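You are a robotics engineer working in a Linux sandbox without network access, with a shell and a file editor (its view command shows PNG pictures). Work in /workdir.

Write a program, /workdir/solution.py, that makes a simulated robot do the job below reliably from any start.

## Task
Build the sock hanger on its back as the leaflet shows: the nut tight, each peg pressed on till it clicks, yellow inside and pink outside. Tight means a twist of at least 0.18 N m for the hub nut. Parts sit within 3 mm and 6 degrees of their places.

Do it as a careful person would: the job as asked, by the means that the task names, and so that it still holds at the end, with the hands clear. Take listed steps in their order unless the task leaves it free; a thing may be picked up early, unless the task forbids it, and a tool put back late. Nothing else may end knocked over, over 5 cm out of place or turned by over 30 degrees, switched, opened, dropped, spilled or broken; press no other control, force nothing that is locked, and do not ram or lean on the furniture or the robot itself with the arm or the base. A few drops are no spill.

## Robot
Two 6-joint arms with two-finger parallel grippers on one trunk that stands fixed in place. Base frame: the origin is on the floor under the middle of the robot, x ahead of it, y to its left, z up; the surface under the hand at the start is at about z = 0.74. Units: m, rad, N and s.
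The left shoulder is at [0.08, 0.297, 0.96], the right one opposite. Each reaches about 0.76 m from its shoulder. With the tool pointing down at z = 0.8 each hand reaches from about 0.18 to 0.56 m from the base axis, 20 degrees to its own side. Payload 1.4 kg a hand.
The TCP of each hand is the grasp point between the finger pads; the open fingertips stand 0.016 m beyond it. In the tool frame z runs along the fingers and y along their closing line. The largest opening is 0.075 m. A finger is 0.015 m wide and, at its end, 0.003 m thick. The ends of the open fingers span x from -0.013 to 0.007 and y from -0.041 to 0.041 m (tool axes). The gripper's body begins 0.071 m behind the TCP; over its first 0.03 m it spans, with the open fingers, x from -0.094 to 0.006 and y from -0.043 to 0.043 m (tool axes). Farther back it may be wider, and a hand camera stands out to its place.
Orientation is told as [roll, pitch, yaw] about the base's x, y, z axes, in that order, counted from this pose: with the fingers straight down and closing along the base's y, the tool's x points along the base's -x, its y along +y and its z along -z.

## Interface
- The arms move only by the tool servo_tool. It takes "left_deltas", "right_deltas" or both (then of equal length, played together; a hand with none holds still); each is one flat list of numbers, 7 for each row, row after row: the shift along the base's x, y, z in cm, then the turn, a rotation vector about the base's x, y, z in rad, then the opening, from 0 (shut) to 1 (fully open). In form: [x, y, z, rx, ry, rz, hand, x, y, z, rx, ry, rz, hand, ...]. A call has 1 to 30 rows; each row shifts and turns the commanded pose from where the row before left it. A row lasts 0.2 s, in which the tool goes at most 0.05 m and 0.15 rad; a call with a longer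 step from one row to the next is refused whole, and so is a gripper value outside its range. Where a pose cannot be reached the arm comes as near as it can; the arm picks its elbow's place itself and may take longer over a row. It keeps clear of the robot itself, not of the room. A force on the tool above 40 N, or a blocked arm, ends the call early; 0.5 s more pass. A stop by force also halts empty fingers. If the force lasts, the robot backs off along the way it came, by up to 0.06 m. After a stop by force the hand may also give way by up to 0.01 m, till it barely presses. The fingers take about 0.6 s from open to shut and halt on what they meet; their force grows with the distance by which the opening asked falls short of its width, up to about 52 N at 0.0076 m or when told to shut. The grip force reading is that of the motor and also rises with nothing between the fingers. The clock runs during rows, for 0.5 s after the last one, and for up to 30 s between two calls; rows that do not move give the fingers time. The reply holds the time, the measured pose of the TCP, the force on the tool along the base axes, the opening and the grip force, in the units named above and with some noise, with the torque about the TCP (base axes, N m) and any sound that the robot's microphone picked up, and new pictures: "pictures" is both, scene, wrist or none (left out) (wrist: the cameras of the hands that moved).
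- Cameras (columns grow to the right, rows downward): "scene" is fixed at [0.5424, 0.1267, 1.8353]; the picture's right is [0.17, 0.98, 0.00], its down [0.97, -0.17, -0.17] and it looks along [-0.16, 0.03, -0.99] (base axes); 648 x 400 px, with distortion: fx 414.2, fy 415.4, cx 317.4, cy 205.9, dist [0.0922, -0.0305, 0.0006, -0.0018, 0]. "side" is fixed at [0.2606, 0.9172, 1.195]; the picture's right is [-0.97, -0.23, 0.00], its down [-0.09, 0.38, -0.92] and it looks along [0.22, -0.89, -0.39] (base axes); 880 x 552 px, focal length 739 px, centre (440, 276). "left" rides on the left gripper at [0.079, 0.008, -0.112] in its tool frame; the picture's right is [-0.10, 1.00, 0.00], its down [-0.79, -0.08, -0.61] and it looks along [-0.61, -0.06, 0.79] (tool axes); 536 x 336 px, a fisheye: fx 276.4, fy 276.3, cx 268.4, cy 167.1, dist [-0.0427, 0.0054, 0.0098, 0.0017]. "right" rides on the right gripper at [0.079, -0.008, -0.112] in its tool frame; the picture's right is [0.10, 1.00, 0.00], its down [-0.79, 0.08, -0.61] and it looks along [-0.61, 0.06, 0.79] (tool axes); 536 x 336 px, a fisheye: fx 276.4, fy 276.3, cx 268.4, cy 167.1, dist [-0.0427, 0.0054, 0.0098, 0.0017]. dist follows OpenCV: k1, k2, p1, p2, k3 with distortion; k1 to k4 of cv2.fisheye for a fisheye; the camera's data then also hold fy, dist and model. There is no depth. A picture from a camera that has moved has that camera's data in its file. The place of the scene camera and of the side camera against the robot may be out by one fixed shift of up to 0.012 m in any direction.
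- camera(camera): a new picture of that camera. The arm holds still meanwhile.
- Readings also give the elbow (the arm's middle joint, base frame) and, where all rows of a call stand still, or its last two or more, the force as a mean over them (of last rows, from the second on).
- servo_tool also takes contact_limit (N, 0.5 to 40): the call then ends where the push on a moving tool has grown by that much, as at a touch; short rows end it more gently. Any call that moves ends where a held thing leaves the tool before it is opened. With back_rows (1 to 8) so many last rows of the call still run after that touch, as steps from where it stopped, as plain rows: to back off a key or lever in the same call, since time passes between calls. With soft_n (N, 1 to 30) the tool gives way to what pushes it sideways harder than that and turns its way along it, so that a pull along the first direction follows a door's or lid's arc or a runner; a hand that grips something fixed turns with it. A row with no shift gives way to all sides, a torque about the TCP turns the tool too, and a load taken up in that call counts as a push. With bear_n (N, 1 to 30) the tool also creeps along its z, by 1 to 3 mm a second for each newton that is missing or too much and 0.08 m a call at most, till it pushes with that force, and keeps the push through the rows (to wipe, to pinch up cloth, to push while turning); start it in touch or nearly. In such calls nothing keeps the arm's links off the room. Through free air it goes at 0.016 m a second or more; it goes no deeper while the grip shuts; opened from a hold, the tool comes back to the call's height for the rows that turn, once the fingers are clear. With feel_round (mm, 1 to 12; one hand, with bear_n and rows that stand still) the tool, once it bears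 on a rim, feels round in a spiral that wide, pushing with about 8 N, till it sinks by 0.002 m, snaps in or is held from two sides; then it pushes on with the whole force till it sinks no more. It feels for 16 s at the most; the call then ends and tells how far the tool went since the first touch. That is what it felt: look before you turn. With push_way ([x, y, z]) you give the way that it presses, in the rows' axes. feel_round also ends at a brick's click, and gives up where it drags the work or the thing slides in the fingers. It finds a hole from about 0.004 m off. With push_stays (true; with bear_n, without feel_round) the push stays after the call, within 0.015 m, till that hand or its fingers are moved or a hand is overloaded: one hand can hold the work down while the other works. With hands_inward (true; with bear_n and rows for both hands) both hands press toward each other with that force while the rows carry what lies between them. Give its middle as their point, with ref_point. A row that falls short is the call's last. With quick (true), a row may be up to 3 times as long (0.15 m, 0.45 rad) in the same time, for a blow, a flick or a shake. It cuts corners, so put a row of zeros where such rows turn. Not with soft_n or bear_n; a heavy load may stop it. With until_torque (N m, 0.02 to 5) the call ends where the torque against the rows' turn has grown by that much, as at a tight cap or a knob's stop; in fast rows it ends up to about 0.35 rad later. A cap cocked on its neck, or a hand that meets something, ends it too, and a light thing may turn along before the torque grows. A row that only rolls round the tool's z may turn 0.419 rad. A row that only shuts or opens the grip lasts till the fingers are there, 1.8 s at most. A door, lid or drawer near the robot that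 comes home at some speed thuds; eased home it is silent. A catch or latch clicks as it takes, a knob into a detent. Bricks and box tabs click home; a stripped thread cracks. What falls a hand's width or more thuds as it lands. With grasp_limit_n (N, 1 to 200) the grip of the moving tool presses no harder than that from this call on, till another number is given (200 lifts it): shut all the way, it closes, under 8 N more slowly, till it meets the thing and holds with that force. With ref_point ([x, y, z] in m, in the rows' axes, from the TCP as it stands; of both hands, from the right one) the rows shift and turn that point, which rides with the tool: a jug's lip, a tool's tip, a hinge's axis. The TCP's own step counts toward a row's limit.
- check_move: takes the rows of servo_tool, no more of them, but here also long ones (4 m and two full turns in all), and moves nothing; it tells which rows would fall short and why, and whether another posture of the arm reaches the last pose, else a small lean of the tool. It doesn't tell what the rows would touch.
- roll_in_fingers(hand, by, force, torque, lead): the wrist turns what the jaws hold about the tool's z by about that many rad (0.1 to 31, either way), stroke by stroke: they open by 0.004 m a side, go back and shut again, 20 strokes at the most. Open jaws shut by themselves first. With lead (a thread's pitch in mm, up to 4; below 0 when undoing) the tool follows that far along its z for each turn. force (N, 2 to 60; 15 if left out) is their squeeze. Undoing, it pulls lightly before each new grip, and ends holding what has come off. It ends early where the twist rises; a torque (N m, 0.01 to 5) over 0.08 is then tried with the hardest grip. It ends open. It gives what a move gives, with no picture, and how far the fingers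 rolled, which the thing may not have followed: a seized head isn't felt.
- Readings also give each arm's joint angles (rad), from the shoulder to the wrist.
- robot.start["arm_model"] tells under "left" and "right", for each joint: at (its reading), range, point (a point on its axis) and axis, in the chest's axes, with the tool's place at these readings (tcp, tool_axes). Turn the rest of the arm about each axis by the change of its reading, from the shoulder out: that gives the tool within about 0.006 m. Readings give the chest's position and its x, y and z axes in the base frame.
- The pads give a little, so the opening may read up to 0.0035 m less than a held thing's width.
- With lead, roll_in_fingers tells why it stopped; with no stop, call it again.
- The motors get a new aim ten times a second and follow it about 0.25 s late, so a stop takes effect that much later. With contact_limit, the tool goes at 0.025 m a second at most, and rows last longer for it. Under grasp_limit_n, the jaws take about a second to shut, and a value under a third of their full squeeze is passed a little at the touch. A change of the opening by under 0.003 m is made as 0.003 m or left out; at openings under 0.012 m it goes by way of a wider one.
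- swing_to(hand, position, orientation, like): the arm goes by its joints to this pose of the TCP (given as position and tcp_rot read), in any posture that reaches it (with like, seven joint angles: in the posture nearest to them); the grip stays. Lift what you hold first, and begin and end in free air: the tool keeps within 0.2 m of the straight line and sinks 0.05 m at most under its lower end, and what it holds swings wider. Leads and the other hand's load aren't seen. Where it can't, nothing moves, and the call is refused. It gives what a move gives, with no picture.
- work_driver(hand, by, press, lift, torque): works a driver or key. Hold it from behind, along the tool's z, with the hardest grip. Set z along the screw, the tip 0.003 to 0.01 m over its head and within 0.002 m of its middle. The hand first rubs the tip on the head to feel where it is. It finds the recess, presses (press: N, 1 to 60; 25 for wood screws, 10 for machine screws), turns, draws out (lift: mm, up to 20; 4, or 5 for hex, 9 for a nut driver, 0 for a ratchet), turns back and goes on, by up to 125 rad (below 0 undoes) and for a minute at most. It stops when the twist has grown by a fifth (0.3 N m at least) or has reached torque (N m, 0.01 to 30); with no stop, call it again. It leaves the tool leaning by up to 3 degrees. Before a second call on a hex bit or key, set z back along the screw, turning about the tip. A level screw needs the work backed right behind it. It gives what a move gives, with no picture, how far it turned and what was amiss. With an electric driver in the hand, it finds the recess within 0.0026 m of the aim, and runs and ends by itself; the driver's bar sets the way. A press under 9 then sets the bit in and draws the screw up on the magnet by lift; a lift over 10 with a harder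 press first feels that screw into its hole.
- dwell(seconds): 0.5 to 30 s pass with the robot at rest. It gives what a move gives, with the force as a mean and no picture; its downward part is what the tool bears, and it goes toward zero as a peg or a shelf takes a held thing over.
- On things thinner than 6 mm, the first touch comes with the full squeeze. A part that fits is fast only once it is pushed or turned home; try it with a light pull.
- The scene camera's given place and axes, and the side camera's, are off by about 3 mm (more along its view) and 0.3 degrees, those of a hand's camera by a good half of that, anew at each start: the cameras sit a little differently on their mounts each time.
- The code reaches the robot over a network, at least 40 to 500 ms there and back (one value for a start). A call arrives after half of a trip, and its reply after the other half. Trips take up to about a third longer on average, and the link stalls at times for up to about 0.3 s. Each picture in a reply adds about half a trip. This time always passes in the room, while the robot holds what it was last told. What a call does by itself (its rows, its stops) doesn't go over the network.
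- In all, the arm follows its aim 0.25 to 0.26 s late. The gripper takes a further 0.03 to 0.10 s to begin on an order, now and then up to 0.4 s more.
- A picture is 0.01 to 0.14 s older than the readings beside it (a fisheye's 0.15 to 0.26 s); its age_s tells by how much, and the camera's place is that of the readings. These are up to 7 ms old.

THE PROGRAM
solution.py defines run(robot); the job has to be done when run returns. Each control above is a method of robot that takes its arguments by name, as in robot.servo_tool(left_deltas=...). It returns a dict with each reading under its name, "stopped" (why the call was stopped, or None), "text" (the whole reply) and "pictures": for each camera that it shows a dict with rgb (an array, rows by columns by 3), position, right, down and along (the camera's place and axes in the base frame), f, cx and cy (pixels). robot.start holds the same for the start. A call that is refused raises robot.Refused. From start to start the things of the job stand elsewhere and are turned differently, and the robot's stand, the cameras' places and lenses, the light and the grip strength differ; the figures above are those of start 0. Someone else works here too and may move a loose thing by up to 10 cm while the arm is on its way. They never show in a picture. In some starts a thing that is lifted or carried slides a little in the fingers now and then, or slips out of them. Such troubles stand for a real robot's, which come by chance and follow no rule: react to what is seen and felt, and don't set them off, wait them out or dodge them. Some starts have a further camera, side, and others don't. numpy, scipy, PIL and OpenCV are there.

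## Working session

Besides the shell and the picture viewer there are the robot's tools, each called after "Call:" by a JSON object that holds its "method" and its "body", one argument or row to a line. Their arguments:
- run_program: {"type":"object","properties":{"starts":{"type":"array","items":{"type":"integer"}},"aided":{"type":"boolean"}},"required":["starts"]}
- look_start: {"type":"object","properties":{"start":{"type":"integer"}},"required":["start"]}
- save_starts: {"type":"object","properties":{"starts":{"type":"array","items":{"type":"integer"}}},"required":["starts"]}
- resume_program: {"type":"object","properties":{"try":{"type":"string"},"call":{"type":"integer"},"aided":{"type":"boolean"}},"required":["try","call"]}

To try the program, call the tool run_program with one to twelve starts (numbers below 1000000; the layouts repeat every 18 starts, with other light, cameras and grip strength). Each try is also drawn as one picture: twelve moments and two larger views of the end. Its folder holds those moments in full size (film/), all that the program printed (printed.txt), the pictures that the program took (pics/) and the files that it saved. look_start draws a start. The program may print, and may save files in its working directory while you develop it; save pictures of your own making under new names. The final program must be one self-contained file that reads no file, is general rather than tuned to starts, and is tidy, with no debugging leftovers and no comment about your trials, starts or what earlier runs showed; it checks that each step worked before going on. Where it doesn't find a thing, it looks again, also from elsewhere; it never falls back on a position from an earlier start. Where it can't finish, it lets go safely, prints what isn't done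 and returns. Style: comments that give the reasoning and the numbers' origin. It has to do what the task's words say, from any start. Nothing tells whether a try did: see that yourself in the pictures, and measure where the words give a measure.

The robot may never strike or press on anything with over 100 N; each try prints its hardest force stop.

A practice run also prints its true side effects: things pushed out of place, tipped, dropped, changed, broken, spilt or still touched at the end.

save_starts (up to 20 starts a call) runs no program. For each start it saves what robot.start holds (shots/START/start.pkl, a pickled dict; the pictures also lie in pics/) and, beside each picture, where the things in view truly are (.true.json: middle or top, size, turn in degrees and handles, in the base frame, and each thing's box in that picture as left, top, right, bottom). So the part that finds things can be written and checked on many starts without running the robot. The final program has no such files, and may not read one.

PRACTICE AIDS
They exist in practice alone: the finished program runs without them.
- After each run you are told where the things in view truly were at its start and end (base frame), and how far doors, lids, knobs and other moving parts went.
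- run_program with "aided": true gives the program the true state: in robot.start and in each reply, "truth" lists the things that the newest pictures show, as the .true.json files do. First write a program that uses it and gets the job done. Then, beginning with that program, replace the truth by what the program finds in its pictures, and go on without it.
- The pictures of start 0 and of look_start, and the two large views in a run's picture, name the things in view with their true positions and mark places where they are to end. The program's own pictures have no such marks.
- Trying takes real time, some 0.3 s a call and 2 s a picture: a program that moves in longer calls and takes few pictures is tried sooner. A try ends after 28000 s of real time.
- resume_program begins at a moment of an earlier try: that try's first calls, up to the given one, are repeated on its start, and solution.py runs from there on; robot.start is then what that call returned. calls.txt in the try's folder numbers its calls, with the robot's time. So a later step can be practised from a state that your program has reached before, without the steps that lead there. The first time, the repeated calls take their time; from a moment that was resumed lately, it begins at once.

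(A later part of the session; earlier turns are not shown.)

View /workdir/v/m2.png

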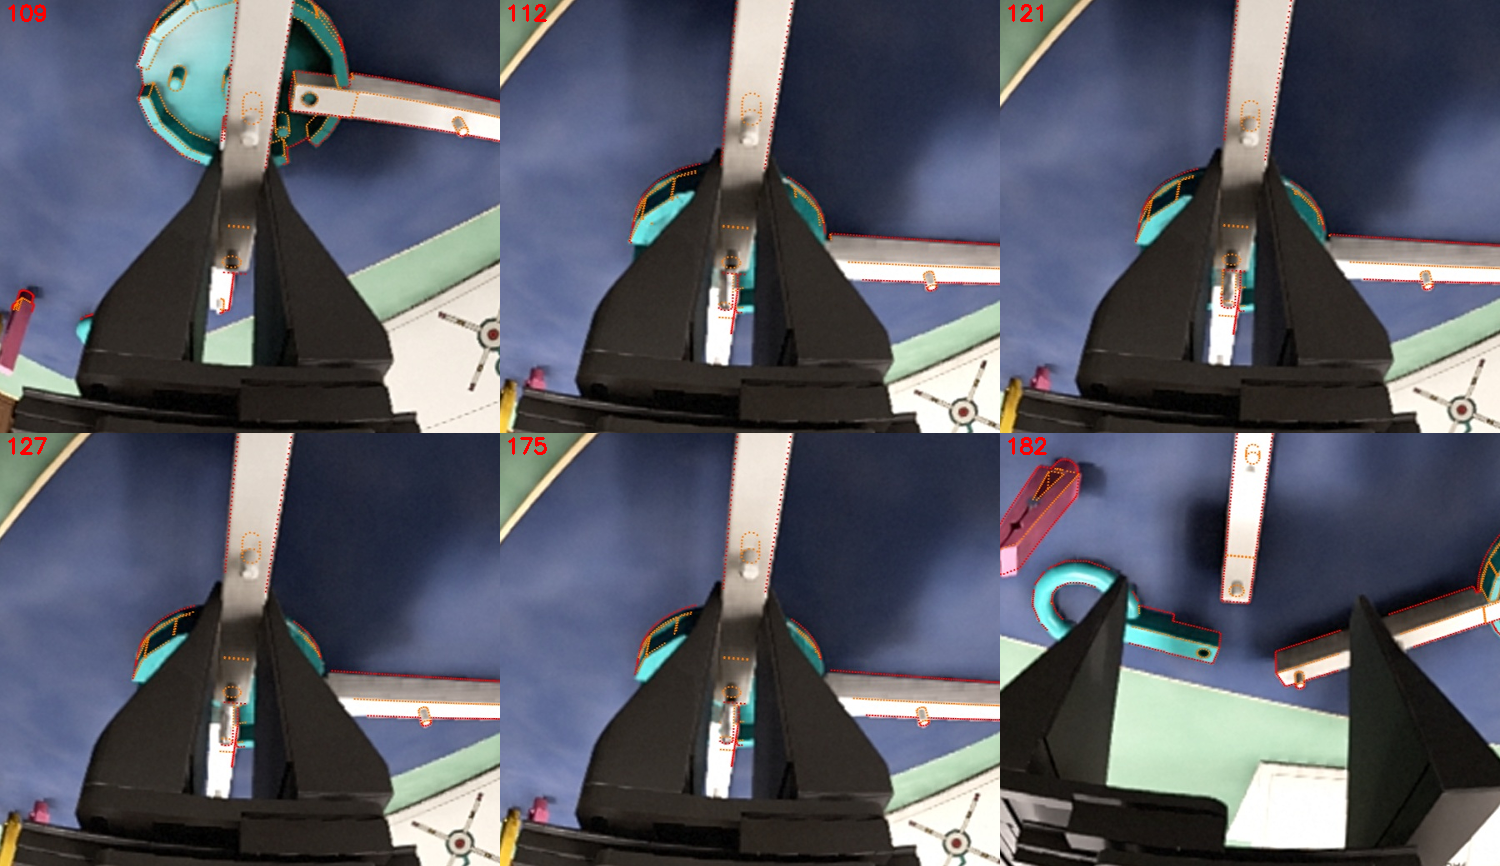

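View /workdir/v/m1.png

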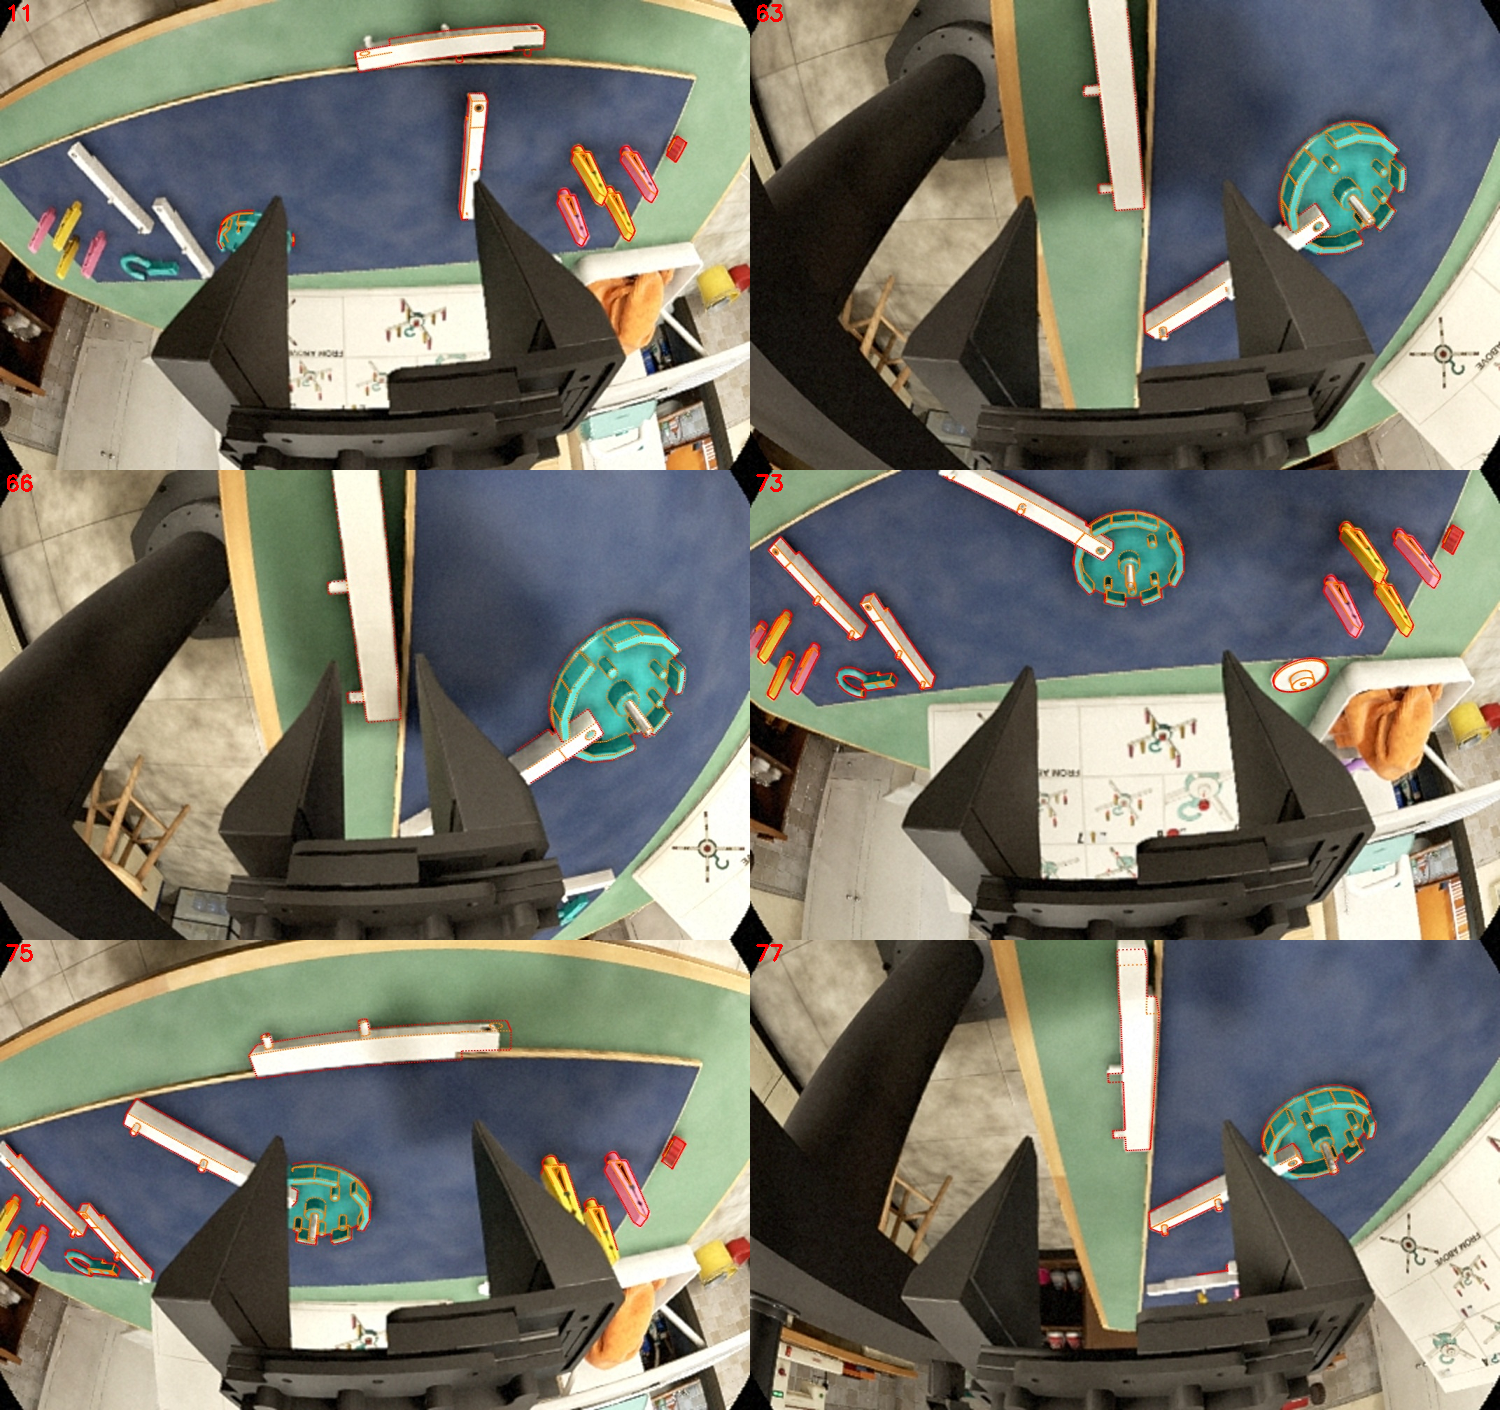

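Call:
{"method": "run_program", "body": {
  "starts": [168,169,170,171,172,173,174,175,176,177,178,179]
}}

```text
start 168: the program ran to its end; ended at 1252 s after 705 calls; force stops 0; side effects: none; picture: runs/037_start168/film.png
truly, at the start (base frame, m): hanger hub middle [0.459, -0.022, 0.766], turned 50.0 degrees; hanger arm middle [0.334, 0.277, 0.759], turned 21.0 degrees; hanger arm middle [0.374, 0.225, 0.759], turned 0.0 degrees; hanger arm middle [0.305, -0.144, 0.759], turned 172.0 degrees; hanger arm middle [0.286, 0.14, 0.759], turned 165.0 degrees; hanger hook middle [0.505, -0.195, 0.755], turned -90.0 degrees; clamp disc middle [0.505, 0.265, 0.753], turned -90.0 degrees; hub nut middle [0.539, 0.421, 0.754], turned 176.0 degrees; yellow hanger peg middle [0.37, 0.335, 0.78], turned -90.0 degrees; yellow hanger peg middle [0.43, 0.395, 0.78], turned -90.0 degrees; yellow hanger peg middle [0.37, -0.235, 0.78], turned -90.0 degrees; yellow hanger peg middle [0.43, -0.295, 0.78], turned -90.0 degrees; pink hanger peg middle [0.43, 0.335, 0.78], turned -90.0 degrees; pink hanger peg middle [0.37, 0.395, 0.78], turned -90.0 degrees; pink hanger peg middle [0.43, -0.235, 0.78], turned -90.0 degrees; pink hanger peg middle [0.37, -0.295, 0.78], turned -90.0 degrees
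truly, at the end (base frame, m): hanger hub middle [0.397, 0.003, 0.767], turned 0.0 degrees; hanger arm middle [0.463, 0.066, 0.759], turned 43.0 degrees; hanger arm middle [0.332, -0.061, 0.759], turned -136.0 degrees; hanger arm middle [0.333, 0.068, 0.759], turned 134.0 degrees; hanger arm middle [0.461, -0.061, 0.759], turned -44.0 degrees; hanger hook middle [0.396, 0.074, 0.755], turned 92.0 degrees; clamp disc middle [0.397, 0.002, 0.769], turned -111.0 degrees; hub nut middle [0.397, 0.003, 0.783], turned 31.0 degrees; yellow hanger peg middle [0.33, 0.071, 0.796], turned 134.0 degrees; yellow hanger peg middle [0.465, 0.069, 0.797], turned -136.0 degrees; yellow hanger peg middle [0.329, -0.064, 0.797], turned -136.0 degrees; yellow hanger peg middle [0.464, -0.064, 0.796], turned -45.0 degrees; pink hanger peg middle [0.506, 0.107, 0.797], turned -135.0 degrees; pink hanger peg middle [0.291, 0.111, 0.797], turned 134.0 degrees; pink hanger peg middle [0.504, -0.104, 0.797], turned -45.0 degrees; pink hanger peg middle [0.289, -0.103, 0.797], turned -135.0 degrees
The sock hanger is built.

start 169: the program ran to its end; ended at 1733 s after 899 calls; force stops 0; side effects: none; picture: runs/037_start169/film.png
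truly, at the start (base frame, m): hanger hub middle [0.541, -0.127, 0.766], turned 98.0 degrees; hanger arm middle [0.361, 0.134, 0.759], turned -171.0 degrees; hanger arm middle [0.424, 0.075, 0.759], turned 0.0 degrees; hanger arm middle [0.335, -0.117, 0.759], turned 96.0 degrees; hanger arm middle [0.424, -0.325, 0.759], turned 0.0 degrees; hanger hook middle [0.555, -0.345, 0.755], turned -90.0 degrees; clamp disc middle [0.555, 0.115, 0.753], turned -90.0 degrees; hub nut middle [0.549, 0.193, 0.754], turned 135.0 degrees; yellow hanger peg middle [0.42, 0.185, 0.78], turned -90.0 degrees; yellow hanger peg middle [0.48, 0.245, 0.78], turned -90.0 degrees; yellow hanger peg middle [0.42, -0.385, 0.78], turned -90.0 degrees; yellow hanger peg middle [0.48, -0.445, 0.78], turned -90.0 degrees; pink hanger peg middle [0.48, 0.185, 0.78], turned -90.0 degrees; pink hanger peg middle [0.42, 0.245, 0.78], turned -90.0 degrees; pink hanger peg middle [0.48, -0.385, 0.78], turned -90.0 degrees; pink hanger peg middle [0.42, -0.445, 0.78], turned -90.0 degrees
truly, at the end (base frame, m): hanger hub middle [0.448, -0.137, 0.767], turned 179.0 degrees; hanger arm middle [0.513, -0.073, 0.759], turned 45.0 degrees; hanger arm middle [0.383, -0.201, 0.759], turned -135.0 degrees; hanger arm middle [0.512, -0.202, 0.759], turned -45.0 degrees; hanger arm middle [0.384, -0.072, 0.759], turned 134.0 degrees; hanger hook middle [0.448, -0.209, 0.755], turned -90.0 degrees; clamp disc middle [0.447, -0.137, 0.769], turned 78.0 degrees; hub nut middle [0.448, -0.137, 0.783], turned -145.0 degrees; yellow hanger peg middle [0.514, -0.205, 0.796], turned 134.0 degrees; yellow hanger peg middle [0.381, -0.204, 0.797], turned 44.0 degrees; yellow hanger peg middle [0.515, -0.071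, 0.797], turned 45.0 degrees; yellow hanger peg middle [0.381, -0.07, 0.796], turned 135.0 degrees; pink hanger peg middle [0.342, -0.03, 0.796], turned -46.0 degrees; pink hanger peg middle [0.341, -0.243, 0.797], turned 44.0 degrees; pink hanger peg middle [0.555, -0.031, 0.797], turned 44.0 degrees; pink hanger peg middle [0.554, -0.244, 0.797], turned -45.0 degrees
The sock hanger is built.

start 170: the program ran to its end; ended at 1588 s after 814 calls; force stops 0; side effects: none; picture: runs/037_start170/film.png
truly, at the start (base frame, m): hanger hub middle [0.469, -0.157, 0.766], turned -92.0 degrees; hanger arm middle [0.347, 0.087, 0.759], turned -176.0 degrees; hanger arm middle [0.424, 0.125, 0.759], turned 0.0 degrees; hanger arm middle [0.424, -0.225, 0.759], turned 0.0 degrees; hanger arm middle [0.339, -0.117, 0.759], turned -86.0 degrees; hanger hook middle [0.555, -0.295, 0.755], turned -90.0 degrees; clamp disc middle [0.555, 0.165, 0.753], turned -90.0 degrees; hub nut middle [0.443, 0.367, 0.75], turned -17.0 degrees; yellow hanger peg middle [0.42, 0.235, 0.78], turned -90.0 degrees; yellow hanger peg middle [0.48, 0.295, 0.78], turned -90.0 degrees; yellow hanger peg middle [0.42, -0.335, 0.78], turned -90.0 degrees; yellow hanger peg middle [0.48, -0.395, 0.78], turned -90.0 degrees; pink hanger peg middle [0.48, 0.235, 0.78], turned -90.0 degrees; pink hanger peg middle [0.42, 0.295, 0.78], turned -90.0 degrees; pink hanger peg middle [0.48, -0.335, 0.78], turned -90.0 degrees; pink hanger peg middle [0.42, -0.395, 0.78], turned -90.0 degrees
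truly, at the end (base frame, m): hanger hub middle [0.446, -0.069, 0.767], turned 1.0 degrees; hanger arm middle [0.51, -0.004, 0.759], turned 46.0 degrees; hanger arm middle [0.383, -0.135, 0.759], turned -134.0 degrees; hanger arm middle [0.381, -0.005, 0.759], turned 135.0 degrees; hanger arm middle [0.511, -0.133, 0.759], turned -44.0 degrees; hanger hook middle [0.446, 0.002, 0.755], turned 89.0 degrees; clamp disc middle [0.446, -0.07, 0.769], turned 38.0 degrees; hub nut middle [0.446, -0.07, 0.783], turned -57.0 degrees; yellow hanger peg middle [0.514, -0.136, 0.796], turned 135.0 degrees; yellow hanger peg middle [0.38, -0.138, 0.797], turned 46.0 degrees; yellow hanger peg middle [0.513, -0.001, 0.796], turned 46.0 degrees; yellow hanger peg middle [0.378, -0.003, 0.796], turned 135.0 degrees; pink hanger peg middle [0.338, 0.036, 0.797], turned -45.0 degrees; pink hanger peg middle [0.341, -0.178, 0.797], turned 46.0 degrees; pink hanger peg middle [0.552, 0.039, 0.797], turned 45.0 degrees; pink hanger peg middle [0.554, -0.175, 0.797], turned -44.0 degrees
The sock hanger is built.

start 171: the program ran to its end; ended at 1508 s after 893 calls; force stops 0; side effects: none; picture: runs/037_start171/film.png
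truly, at the start (base frame, m): hanger hub middle [0.429, 0.088, 0.766], turned 2.0 degrees; hanger arm middle [0.225, -0.01, 0.759], turned -123.0 degrees; hanger arm middle [0.324, 0.175, 0.759], turned 0.0 degrees; hanger arm middle [0.271, -0.166, 0.759], turned -5.0 degrees; hanger arm middle [0.307, -0.246, 0.759], turned -178.0 degrees; hanger hook middle [0.455, -0.245, 0.755], turned -90.0 degrees; clamp disc middle [0.452, 0.239, 0.753], turned -178.0 degrees; hub nut middle [0.261, 0.303, 0.754], turned -2.0 degrees; yellow hanger peg middle [0.32, 0.285, 0.78], turned -90.0 degrees; yellow hanger peg middle [0.38, 0.345, 0.78], turned -90.0 degrees; yellow hanger peg middle [0.32, -0.285, 0.78], turned -90.0 degrees; yellow hanger peg middle [0.38, -0.345, 0.78], turned -90.0 degrees; pink hanger peg middle [0.38, 0.285, 0.78], turned -90.0 degrees; pink hanger peg middle [0.32, 0.345, 0.78], turned -90.0 degrees; pink hanger peg middle [0.38, -0.285, 0.78], turned -90.0 degrees; pink hanger peg middle [0.32, -0.345, 0.78], turned -90.0 degrees
truly, at the end (base frame, m): hanger hub middle [0.384, -0.023, 0.767], turned 13.0 degrees; hanger arm middle [0.433, 0.054, 0.759], turned 58.0 degrees; hanger arm middle [0.335, -0.099, 0.759], turned -123.0 degrees; hanger arm middle [0.306, 0.025, 0.759], turned 149.0 degrees; hanger arm middle [0.461, -0.071, 0.759], turned -32.0 degrees; hanger hook middle [0.367, 0.047, 0.755], turned 103.0 degrees; clamp disc middle [0.384, -0.022, 0.769], turned 143.0 degrees; hub nut middle [0.384, -0.023, 0.783], turned -145.0 degrees; yellow hanger peg middle [0.435, 0.057, 0.796], turned -122.0 degrees; yellow hanger peg middle [0.303, 0.027, 0.796], turned 148.0 degrees; yellow hanger peg middle [0.333, -0.102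, 0.797], turned -122.0 degrees; yellow hanger peg middle [0.464, -0.073, 0.796], turned -33.0 degrees; pink hanger peg middle [0.465, 0.105, 0.797], turned -122.0 degrees; pink hanger peg middle [0.255, 0.057, 0.796], turned 148.0 degrees; pink hanger peg middle [0.511, -0.103, 0.797], turned -33.0 degrees; pink hanger peg middle [0.302, -0.15, 0.797], turned 57.0 degrees
Trying again, since the white arm slipped out.
The sock hanger is built.

start 172: the program ran to its end; ended at 1811 s after 942 calls; force stops 0; side effects: none; picture: runs/037_start172/film.png
truly, at the start (base frame, m): hanger hub middle [0.308, 0.081, 0.766], turned -13.0 degrees; hanger arm middle [0.374, 0.275, 0.759], turned 0.0 degrees; hanger arm middle [0.374, 0.225, 0.759], turned 0.0 degrees; hanger arm middle [0.298, -0.105, 0.759], turned -172.0 degrees; hanger arm middle [0.454, -0.097, 0.759], turned 31.0 degrees; hanger hook middle [0.532, -0.213, 0.755], turned -175.0 degrees; clamp disc middle [0.505, 0.265, 0.753], turned -90.0 degrees; hub nut middle [0.47, 0.466, 0.751], turned -120.0 degrees; yellow hanger peg middle [0.37, 0.335, 0.78], turned -90.0 degrees; yellow hanger peg middle [0.43, 0.395, 0.78], turned -90.0 degrees; yellow hanger peg middle [0.37, -0.235, 0.78], turned -90.0 degrees; yellow hanger peg middle [0.43, -0.295, 0.78], turned -90.0 degrees; pink hanger peg middle [0.43, 0.335, 0.78], turned -90.0 degrees; pink hanger peg middle [0.37, 0.395, 0.78], turned -90.0 degrees; pink hanger peg middle [0.43, -0.235, 0.78], turned -90.0 degrees; pink hanger peg middle [0.37, -0.295, 0.78], turned -90.0 degrees
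truly, at the end (base frame, m): hanger hub middle [0.395, 0.049, 0.767], turned 0.0 degrees; hanger arm middle [0.461, 0.112, 0.759], turned 44.0 degrees; hanger arm middle [0.46, -0.016, 0.759], turned -45.0 degrees; hanger arm middle [0.331, 0.113, 0.759], turned 135.0 degrees; hanger arm middle [0.331, -0.016, 0.759], turned -135.0 degrees; hanger hook middle [0.395, 0.12, 0.755], turned 90.0 degrees; clamp disc middle [0.396, 0.048, 0.769], turned 136.0 degrees; hub nut middle [0.395, 0.049, 0.783], turned -111.0 degrees; yellow hanger peg middle [0.462, -0.019, 0.796], turned 136.0 degrees; yellow hanger peg middle [0.328, -0.019, 0.797], turned 45.0 degrees; yellow hanger peg middle [0.328, 0.116, 0.796], turned 135.0 degrees; yellow hanger peg middle [0.464, 0.115, 0.797], turned -135.0 degrees; pink hanger peg middle [0.502, -0.058, 0.796], turned 135.0 degrees; pink hanger peg middle [0.504, 0.153, 0.797], turned 45.0 degrees; pink hanger peg middle [0.289, -0.058, 0.797], turned -135.0 degrees; pink hanger peg middle [0.289, 0.156, 0.797], turned 135.0 degrees
Trying again, since the white arm is out of reach.
The sock hanger is built.

start 173: the program ran to its end; ended at 1540 s after 852 calls; force stops 0; side effects: none; picture: runs/037_start173/film.png
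truly, at the start (base frame, m): hanger hub middle [0.441, 0.055, 0.766], turned 122.0 degrees; hanger arm middle [0.274, 0.105, 0.759], turned -128.0 degrees; hanger arm middle [0.374, 0.225, 0.759], turned 0.0 degrees; hanger arm middle [0.282, -0.195, 0.759], turned -50.0 degrees; hanger arm middle [0.282, -0.023, 0.759], turned 140.0 degrees; hanger hook middle [0.508, -0.143, 0.755], turned -88.0 degrees; clamp disc middle [0.505, 0.265, 0.753], turned -90.0 degrees; hub nut middle [0.309, 0.374, 0.754], turned 102.0 degrees; yellow hanger peg middle [0.37, 0.335, 0.78], turned -90.0 degrees; yellow hanger peg middle [0.43, 0.395, 0.78], turned -90.0 degrees; yellow hanger peg middle [0.37, -0.235, 0.78], turned -90.0 degrees; yellow hanger peg middle [0.43, -0.295, 0.78], turned -90.0 degrees; pink hanger peg middle [0.43, 0.335, 0.78], turned -90.0 degrees; pink hanger peg middle [0.37, 0.395, 0.78], turned -90.0 degrees; pink hanger peg middle [0.43, -0.235, 0.78], turned -90.0 degrees; pink hanger peg middle [0.37, -0.295, 0.78], turned -90.0 degrees
truly, at the end (base frame, m): hanger hub middle [0.417, -0.033, 0.767], turned 90.0 degrees; hanger arm middle [0.481, -0.098, 0.759], turned -46.0 degrees; hanger arm middle [0.352, 0.031, 0.759], turned 135.0 degrees; hanger arm middle [0.354, -0.099, 0.759], turned -133.0 degrees; hanger arm middle [0.481, 0.032, 0.759], turned 46.0 degrees; hanger hook middle [0.346, -0.034, 0.755], turned -179.0 degrees; clamp disc middle [0.417, -0.033, 0.769], turned 128.0 degrees; hub nut middle [0.417, -0.033, 0.783], turned 10.0 degrees; yellow hanger peg middle [0.483, 0.035, 0.797], turned 46.0 degrees; yellow hanger peg middle [0.484, -0.101, 0.796], turned 135.0 degrees; yellow hanger peg middle [0.35, 0.034,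 0.796], turned 135.0 degrees; yellow hanger peg middle [0.351, -0.102, 0.797], turned -134.0 degrees; pink hanger peg middle [0.523, -0.141, 0.797], turned 136.0 degrees; pink hanger peg middle [0.522, 0.076, 0.797], turned 46.0 degrees; pink hanger peg middle [0.313, -0.142, 0.797], turned -134.0 degrees; pink hanger peg middle [0.31, 0.073, 0.796], turned 136.0 degrees
The sock hanger is built.

start 174: the program ran to its end; ended at 1492 s after 830 calls; force stops 0; side effects: none; picture: runs/037_start174/film.png
truly, at the start (base frame, m): hanger hub middle [0.504, 0.146, 0.766], turned -170.0 degrees; hanger arm middle [0.424, 0.275, 0.759], turned 0.0 degrees; hanger arm middle [0.424, 0.225, 0.759], turned 0.0 degrees; hanger arm middle [0.33, 0.124, 0.759], turned 27.0 degrees; hanger arm middle [0.427, -0.177, 0.759], turned -22.0 degrees; hanger hook middle [0.555, -0.195, 0.755], turned -90.0 degrees; clamp disc middle [0.555, 0.265, 0.753], turned -90.0 degrees; hub nut middle [0.49, 0.469, 0.75], turned 93.0 degrees; yellow hanger peg middle [0.42, 0.335, 0.78], turned -90.0 degrees; yellow hanger peg middle [0.48, 0.395, 0.78], turned -90.0 degrees; yellow hanger peg middle [0.42, -0.235, 0.78], turned -90.0 degrees; yellow hanger peg middle [0.48, -0.295, 0.78], turned -90.0 degrees; pink hanger peg middle [0.48, 0.335, 0.78], turned -90.0 degrees; pink hanger peg middle [0.42, 0.395, 0.78], turned -90.0 degrees; pink hanger peg middle [0.48, -0.235, 0.78], turned -90.0 degrees; pink hanger peg middle [0.42, -0.295, 0.78], turned -90.0 degrees
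truly, at the end (base frame, m): hanger hub middle [0.448, -0.031, 0.767], turned 89.0 degrees; hanger arm middle [0.51, -0.097, 0.759], turned -47.0 degrees; hanger arm middle [0.385, 0.035, 0.759], turned 134.0 degrees; hanger arm middle [0.382, -0.094, 0.759], turned -136.0 degrees; hanger arm middle [0.513, 0.033, 0.759], turned 44.0 degrees; hanger hook middle [0.376, -0.028, 0.755], turned 177.0 degrees; clamp disc middle [0.448, -0.031, 0.769], turned 129.0 degrees; hub nut middle [0.448, -0.031, 0.783], turned 62.0 degrees; yellow hanger peg middle [0.516, 0.036, 0.797], turned 44.0 degrees; yellow hanger peg middle [0.513, -0.099, 0.796], turned 133.0 degrees; yellow hanger peg middle [0.382, 0.038, 0.796], turned 134.0 degrees; yellow hanger peg middle [0.379, -0.097, 0.797], turned -136.0 degrees; pink hanger peg middle [0.551, -0.14, 0.797], turned 134.0 degrees; pink hanger peg middle [0.556, 0.075, 0.797], turned 43.0 degrees; pink hanger peg middle [0.339, -0.136, 0.797], turned -135.0 degrees; pink hanger peg middle [0.343, 0.078, 0.797], turned 134.0 degrees
The sock hanger is built.

start 175: the program ran to its end; ended at 1299 s after 771 calls; force stops 0; side effects: none; picture: runs/037_start175/film.png
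truly, at the start (base frame, m): hanger hub middle [0.377, -0.159, 0.766], turned -108.0 degrees; hanger arm middle [0.227, 0.133, 0.759], turned -160.0 degrees; hanger arm middle [0.324, 0.075, 0.759], turned 0.0 degrees; hanger arm middle [0.291, -0.34, 0.759], turned -168.0 degrees; hanger arm middle [0.235, -0.124, 0.759], turned 166.0 degrees; hanger hook middle [0.455, -0.345, 0.755], turned -90.0 degrees; clamp disc middle [0.455, 0.115, 0.753], turned -90.0 degrees; hub nut middle [0.48, 0.298, 0.754], turned 81.0 degrees; yellow hanger peg middle [0.32, 0.185, 0.78], turned -90.0 degrees; yellow hanger peg middle [0.38, 0.245, 0.78], turned -90.0 degrees; yellow hanger peg middle [0.32, -0.385, 0.78], turned -90.0 degrees; yellow hanger peg middle [0.38, -0.445, 0.78], turned -90.0 degrees; pink hanger peg middle [0.38, 0.185, 0.78], turned -90.0 degrees; pink hanger peg middle [0.32, 0.245, 0.78], turned -90.0 degrees; pink hanger peg middle [0.38, -0.385, 0.78], turned -90.0 degrees; pink hanger peg middle [0.32, -0.445, 0.78], turned -90.0 degrees
truly, at the end (base frame, m): hanger hub middle [0.347, -0.084, 0.767], turned 2.0 degrees; hanger arm middle [0.28, -0.022, 0.759], turned 137.0 degrees; hanger arm middle [0.41, -0.018, 0.759], turned 46.0 degrees; hanger arm middle [0.285, -0.151, 0.759], turned -133.0 degrees; hanger arm middle [0.415, -0.145, 0.759], turned -42.0 degrees; hanger hook middle [0.344, -0.012, 0.755], turned 92.0 degrees; clamp disc middle [0.348, -0.083, 0.769], turned -103.0 degrees; hub nut middle [0.347, -0.084, 0.783], turned 115.0 degrees; yellow hanger peg middle [0.278, -0.019, 0.796], turned -44.0 degrees; yellow hanger peg middle [0.413, -0.015, 0.797], turned -134.0 degrees; yellow hanger peg middle [0.283, -0.153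, 0.797], turned 47.0 degrees; yellow hanger peg middle [0.417, -0.148, 0.796], turned -43.0 degrees; pink hanger peg middle [0.451, 0.026, 0.797], turned -133.0 degrees; pink hanger peg middle [0.237, 0.019, 0.797], turned -44.0 degrees; pink hanger peg middle [0.244, -0.194, 0.797], turned -133.0 degrees; pink hanger peg middle [0.459, -0.186, 0.796], turned -43.0 degrees
Trying again, since the teal hook slipped out.
The sock hanger is built.

start 176: the program ran to its end; ended at 1612 s after 842 calls; force stops 0; side effects: none; picture: runs/037_start176/film.png
truly, at the start (base frame, m): hanger hub middle [0.369, -0.054, 0.766], turned -176.0 degrees; hanger arm middle [0.374, 0.175, 0.759], turned 0.0 degrees; hanger arm middle [0.374, 0.125, 0.759], turned 0.0 degrees; hanger arm middle [0.452, -0.2, 0.759], turned 19.0 degrees; hanger arm middle [0.347, -0.279, 0.759], turned -4.0 degrees; hanger hook middle [0.505, -0.295, 0.755], turned -90.0 degrees; clamp disc middle [0.505, 0.165, 0.753], turned -90.0 degrees; hub nut middle [0.515, 0.252, 0.754], turned -170.0 degrees; yellow hanger peg middle [0.37, 0.235, 0.78], turned -90.0 degrees; yellow hanger peg middle [0.43, 0.295, 0.78], turned -90.0 degrees; yellow hanger peg middle [0.37, -0.335, 0.78], turned -90.0 degrees; yellow hanger peg middle [0.43, -0.395, 0.78], turned -90.0 degrees; pink hanger peg middle [0.43, 0.235, 0.78], turned -90.0 degrees; pink hanger peg middle [0.37, 0.295, 0.78], turned -90.0 degrees; pink hanger peg middle [0.43, -0.335, 0.78], turned -90.0 degrees; pink hanger peg middle [0.37, -0.395, 0.78], turned -90.0 degrees
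truly, at the end (base frame, m): hanger hub middle [0.393, -0.035, 0.767], turned 7.0 degrees; hanger arm middle [0.449, 0.036, 0.759], turned 51.0 degrees; hanger arm middle [0.336, -0.106, 0.759], turned -129.0 degrees; hanger arm middle [0.321, 0.022, 0.759], turned 141.0 degrees; hanger arm middle [0.464, -0.092, 0.759], turned -38.0 degrees; hanger hook middle [0.383, 0.036, 0.755], turned 99.0 degrees; clamp disc middle [0.393, -0.035, 0.769], turned 110.0 degrees; hub nut middle [0.393, -0.035, 0.783], turned -23.0 degrees; yellow hanger peg middle [0.452, 0.039, 0.797], turned -128.0 degrees; yellow hanger peg middle [0.318, 0.024, 0.796], turned 142.0 degrees; yellow hanger peg middle [0.467, -0.094, 0.796], turned -38.0 degrees; yellow hanger peg middle [0.333, -0.109, 0.797], turned 51.0 degrees; pink hanger peg middle [0.487, 0.082, 0.797], turned -128.0 degrees; pink hanger peg middle [0.275, 0.059, 0.797], turned 142.0 degrees; pink hanger peg middle [0.511, -0.129, 0.796], turned -38.0 degrees; pink hanger peg middle [0.298, -0.152, 0.797], turned -129.0 degrees
The sock hanger is built.

start 177: the program ran to its end; ended at 1418 s after 834 calls; force stops 0; side effects: none; picture: runs/037_start177/film.png
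truly, at the start (base frame, m): hanger hub middle [0.378, 0.023, 0.766], turned -179.0 degrees; hanger arm middle [0.374, 0.275, 0.759], turned 0.0 degrees; hanger arm middle [0.374, 0.225, 0.759], turned 0.0 degrees; hanger arm middle [0.27, 0.006, 0.758], turned 124.0 degrees; hanger arm middle [0.301, -0.159, 0.759], turned 177.0 degrees; hanger hook middle [0.505, -0.195, 0.755], turned -90.0 degrees; clamp disc middle [0.507, 0.29, 0.753], turned 97.0 degrees; hub nut middle [0.307, 0.423, 0.754], turned -54.0 degrees; yellow hanger peg middle [0.37, 0.335, 0.78], turned -90.0 degrees; yellow hanger peg middle [0.43, 0.395, 0.78], turned -90.0 degrees; yellow hanger peg middle [0.37, -0.235, 0.78], turned -90.0 degrees; yellow hanger peg middle [0.43, -0.295, 0.78], turned -90.0 degrees; pink hanger peg middle [0.43, 0.335, 0.78], turned -90.0 degrees; pink hanger peg middle [0.37, 0.395, 0.78], turned -90.0 degrees; pink hanger peg middle [0.43, -0.235, 0.78], turned -90.0 degrees; pink hanger peg middle [0.37, -0.295, 0.78], turned -90.0 degrees
truly, at the end (base frame, m): hanger hub middle [0.39, -0.019, 0.767], turned 4.0 degrees; hanger arm middle [0.33, -0.088, 0.759], turned -131.0 degrees; hanger arm middle [0.449, 0.05, 0.759], turned 49.0 degrees; hanger arm middle [0.459, -0.078, 0.759], turned -41.0 degrees; hanger arm middle [0.32, 0.04, 0.759], turned 140.0 degrees; hanger hook middle [0.383, 0.053, 0.755], turned 96.0 degrees; clamp disc middle [0.389, -0.018, 0.769], turned 29.0 degrees; hub nut middle [0.39, -0.019, 0.783], turned 157.0 degrees; yellow hanger peg middle [0.317, 0.042, 0.797], turned 140.0 degrees; yellow hanger peg middle [0.452, 0.053, 0.796], turned -130.0 degrees; yellow hanger peg middle [0.461, -0.08, 0.797], turned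 -40.0 degrees; yellow hanger peg middle [0.328, -0.091, 0.797], turned -130.0 degrees; pink hanger peg middle [0.488, 0.096, 0.796], turned -131.0 degrees; pink hanger peg middle [0.274, 0.078, 0.797], turned 140.0 degrees; pink hanger peg middle [0.504, -0.117, 0.797], turned -41.0 degrees; pink hanger peg middle [0.291, -0.133, 0.797], turned -131.0 degrees
The sock hanger is built.

start 178: the program ran to its end; ended at 1749 s after 926 calls; force stops 0; side effects: none; picture: runs/037_start178/film.png
truly, at the start (base frame, m): hanger hub middle [0.248, 0.007, 0.766], turned 154.0 degrees; hanger arm middle [0.311, 0.273, 0.759], turned 0.0 degrees; hanger arm middle [0.311, 0.223, 0.759], turned 0.0 degrees; hanger arm middle [0.233, 0.119, 0.759], turned -28.0 degrees; hanger arm middle [0.308, -0.177, 0.759], turned 0.0 degrees; hanger hook middle [0.439, -0.198, 0.755], turned -90.0 degrees; clamp disc middle [0.442, 0.262, 0.753], turned -90.0 degrees; hub nut middle [0.446, 0.399, 0.754], turned -111.0 degrees; yellow hanger peg middle [0.307, 0.333, 0.78], turned -90.0 degrees; yellow hanger peg middle [0.368, 0.392, 0.78], turned -90.0 degrees; yellow hanger peg middle [0.304, -0.237, 0.78], turned -90.0 degrees; yellow hanger peg middle [0.363, -0.298, 0.78], turned -90.0 degrees; pink hanger peg middle [0.367, 0.332, 0.78], turned -90.0 degrees; pink hanger peg middle [0.308, 0.393, 0.78], turned -90.0 degrees; pink hanger peg middle [0.364, -0.238, 0.78], turned -90.0 degrees; pink hanger peg middle [0.303, -0.297, 0.78], turned -90.0 degrees
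truly, at the end (base frame, m): hanger hub middle [0.329, -0.038, 0.767], turned -1.0 degrees; hanger arm middle [0.395, 0.025, 0.759], turned 44.0 degrees; hanger arm middle [0.263, -0.101, 0.759], turned -136.0 degrees; hanger arm middle [0.266, 0.028, 0.759], turned 133.0 degrees; hanger arm middle [0.391, -0.105, 0.759], turned -47.0 degrees; hanger hook middle [0.33, 0.033, 0.755], turned 89.0 degrees; clamp disc middle [0.329, -0.038, 0.769], turned -143.0 degrees; hub nut middle [0.329, -0.038, 0.783], turned 66.0 degrees; yellow hanger peg middle [0.264, 0.031, 0.796], turned 133.0 degrees; yellow hanger peg middle [0.397, 0.027, 0.797], turned -136.0 degrees; yellow hanger peg middle [0.261, -0.104, 0.797], turned -136.0 degrees; yellow hanger peg middle [0.393, -0.108, 0.797], turned -49.0 degrees; pink hanger peg middle [0.438, 0.066, 0.797], turned -136.0 degrees; pink hanger peg middle [0.226, 0.072, 0.797], turned 133.0 degrees; pink hanger peg middle [0.221, -0.143, 0.797], turned -136.0 degrees; pink hanger peg middle [0.432, -0.149, 0.797], turned -47.0 degrees
Trying again, since the white arm does not go on.
The sock hanger is built.

start 179: the program ran to its end; ended at 1299 s after 741 calls; force stops 0; side effects: none; picture: runs/037_start179/film.png
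truly, at the start (base frame, m): hanger hub middle [0.467, -0.106, 0.766], turned 15.0 degrees; hanger arm middle [0.406, 0.172, 0.759], turned 1.0 degrees; hanger arm middle [0.407, 0.122, 0.759], turned 1.0 degrees; hanger arm middle [0.385, -0.186, 0.759], turned -4.0 degrees; hanger arm middle [0.342, -0.288, 0.759], turned -7.0 degrees; hanger hook middle [0.543, -0.296, 0.755], turned -89.0 degrees; clamp disc middle [0.537, 0.163, 0.753], turned -89.0 degrees; hub nut middle [0.512, 0.313, 0.754], turned -127.0 degrees; yellow hanger peg middle [0.401, 0.232, 0.78], turned -89.0 degrees; yellow hanger peg middle [0.46, 0.292, 0.78], turned -89.0 degrees; yellow hanger peg middle [0.409, -0.338, 0.78], turned -89.0 degrees; yellow hanger peg middle [0.47, -0.398, 0.78], turned -89.0 degrees; pink hanger peg middle [0.461, 0.232, 0.78], turned -89.0 degrees; pink hanger peg middle [0.4, 0.292, 0.78], turned -89.0 degrees; pink hanger peg middle [0.469, -0.338, 0.78], turned -89.0 degrees; pink hanger peg middle [0.41, -0.398, 0.78], turned -89.0 degrees
truly, at the end (base frame, m): hanger hub middle [0.433, -0.032, 0.767], turned 91.0 degrees; hanger arm middle [0.499, -0.094, 0.759], turned -43.0 degrees; hanger arm middle [0.367, 0.031, 0.759], turned 137.0 degrees; hanger arm middle [0.496, 0.034, 0.759], turned 46.0 degrees; hanger arm middle [0.371, -0.099, 0.759], turned -132.0 degrees; hanger hook middle [0.361, -0.034, 0.755], turned -179.0 degrees; clamp disc middle [0.432, -0.031, 0.769], turned -67.0 degrees; hub nut middle [0.433, -0.032, 0.783], turned 161.0 degrees; yellow hanger peg middle [0.368, -0.102, 0.797], turned 47.0 degrees; yellow hanger peg middle [0.364, 0.033, 0.796], turned -43.0 degrees; yellow hanger peg middle [0.502, -0.097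, 0.797], turned 137.0 degrees; yellow hanger peg middle [0.499, 0.037, 0.797], turned 45.0 degrees; pink hanger peg middle [0.323, 0.072, 0.796], turned -44.0 degrees; pink hanger peg middle [0.331, -0.143, 0.797], turned 47.0 degrees; pink hanger peg middle [0.538, 0.077, 0.797], turned 45.0 degrees; pink hanger peg middle [0.542, -0.135, 0.797], turned 136.0 degrees
The sock hanger is built.
```

```bash
cd /workdir; cp solution.py /tmp/final_037.py; ls runs/037_start168 runs/037_start168/film; ls dev/t_end.py 2>/dev/null; cat dev/t_truth.py | head -30; grep -l "hanger hub middle" -r runs/037_start168 | head
```

```text
runs/037_start168:
calls.txt
film
film.png
pics
printed.txt
solution.py

runs/037_start168/film:
00_0s.png
01_34s.png
02_93s.png
03_141s.png
04_201s.png
05_316s.png
06_436s.png
07_664s.png
08_779s.png
09_913s.png
10_1124s.png
11_1252s.png
"""t_truth.py run from to: things that moved between calls"""
import pickle, sys, numpy as np
run, a, b = sys.argv[1], int(sys.argv[2]), int(sys.argv[3]); pat = sys.argv[4] if len(sys.argv) > 4 else ''
log = pickle.load(open(f'/workdir/runs/{run}/log.pkl','rb')); seen = []
for i,(n,kw,r) in enumerate(log[:b + 1]):
    ts = r.get('truth', []); ts = ts['things'] if isinstance(ts, dict) else ts
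    out = []
    for t in ts:
        c = [s for s in seen if s['name'] == t['name'] and np.linalg.norm(np.subtract(s['centre'], t['centre'])) < 0.004 and abs(s['tilt'] - t['tilt']) < 4]
        if not c: seen.append(t); out += [f"{t['name'].replace('hanger ', '')} {t['centre']} y{t['yaw']:.0f} t{t['tilt']:.0f}"] if pat in t['name'] else []
    if i >= a and (out or r.get('stopped') or r.get('heard')):
        h = 'left' if 'left_deltas' in kw else 'right'
        print(i, h, np.round(r.get(h + '_position', 0), 3), 'w', r.get(h + '_width'), 'f', r.get(h + '_wrist_force'), (r.get('stopped') or '')[:40], r.get('heard', ''), *out[:3], sep=' ')
```

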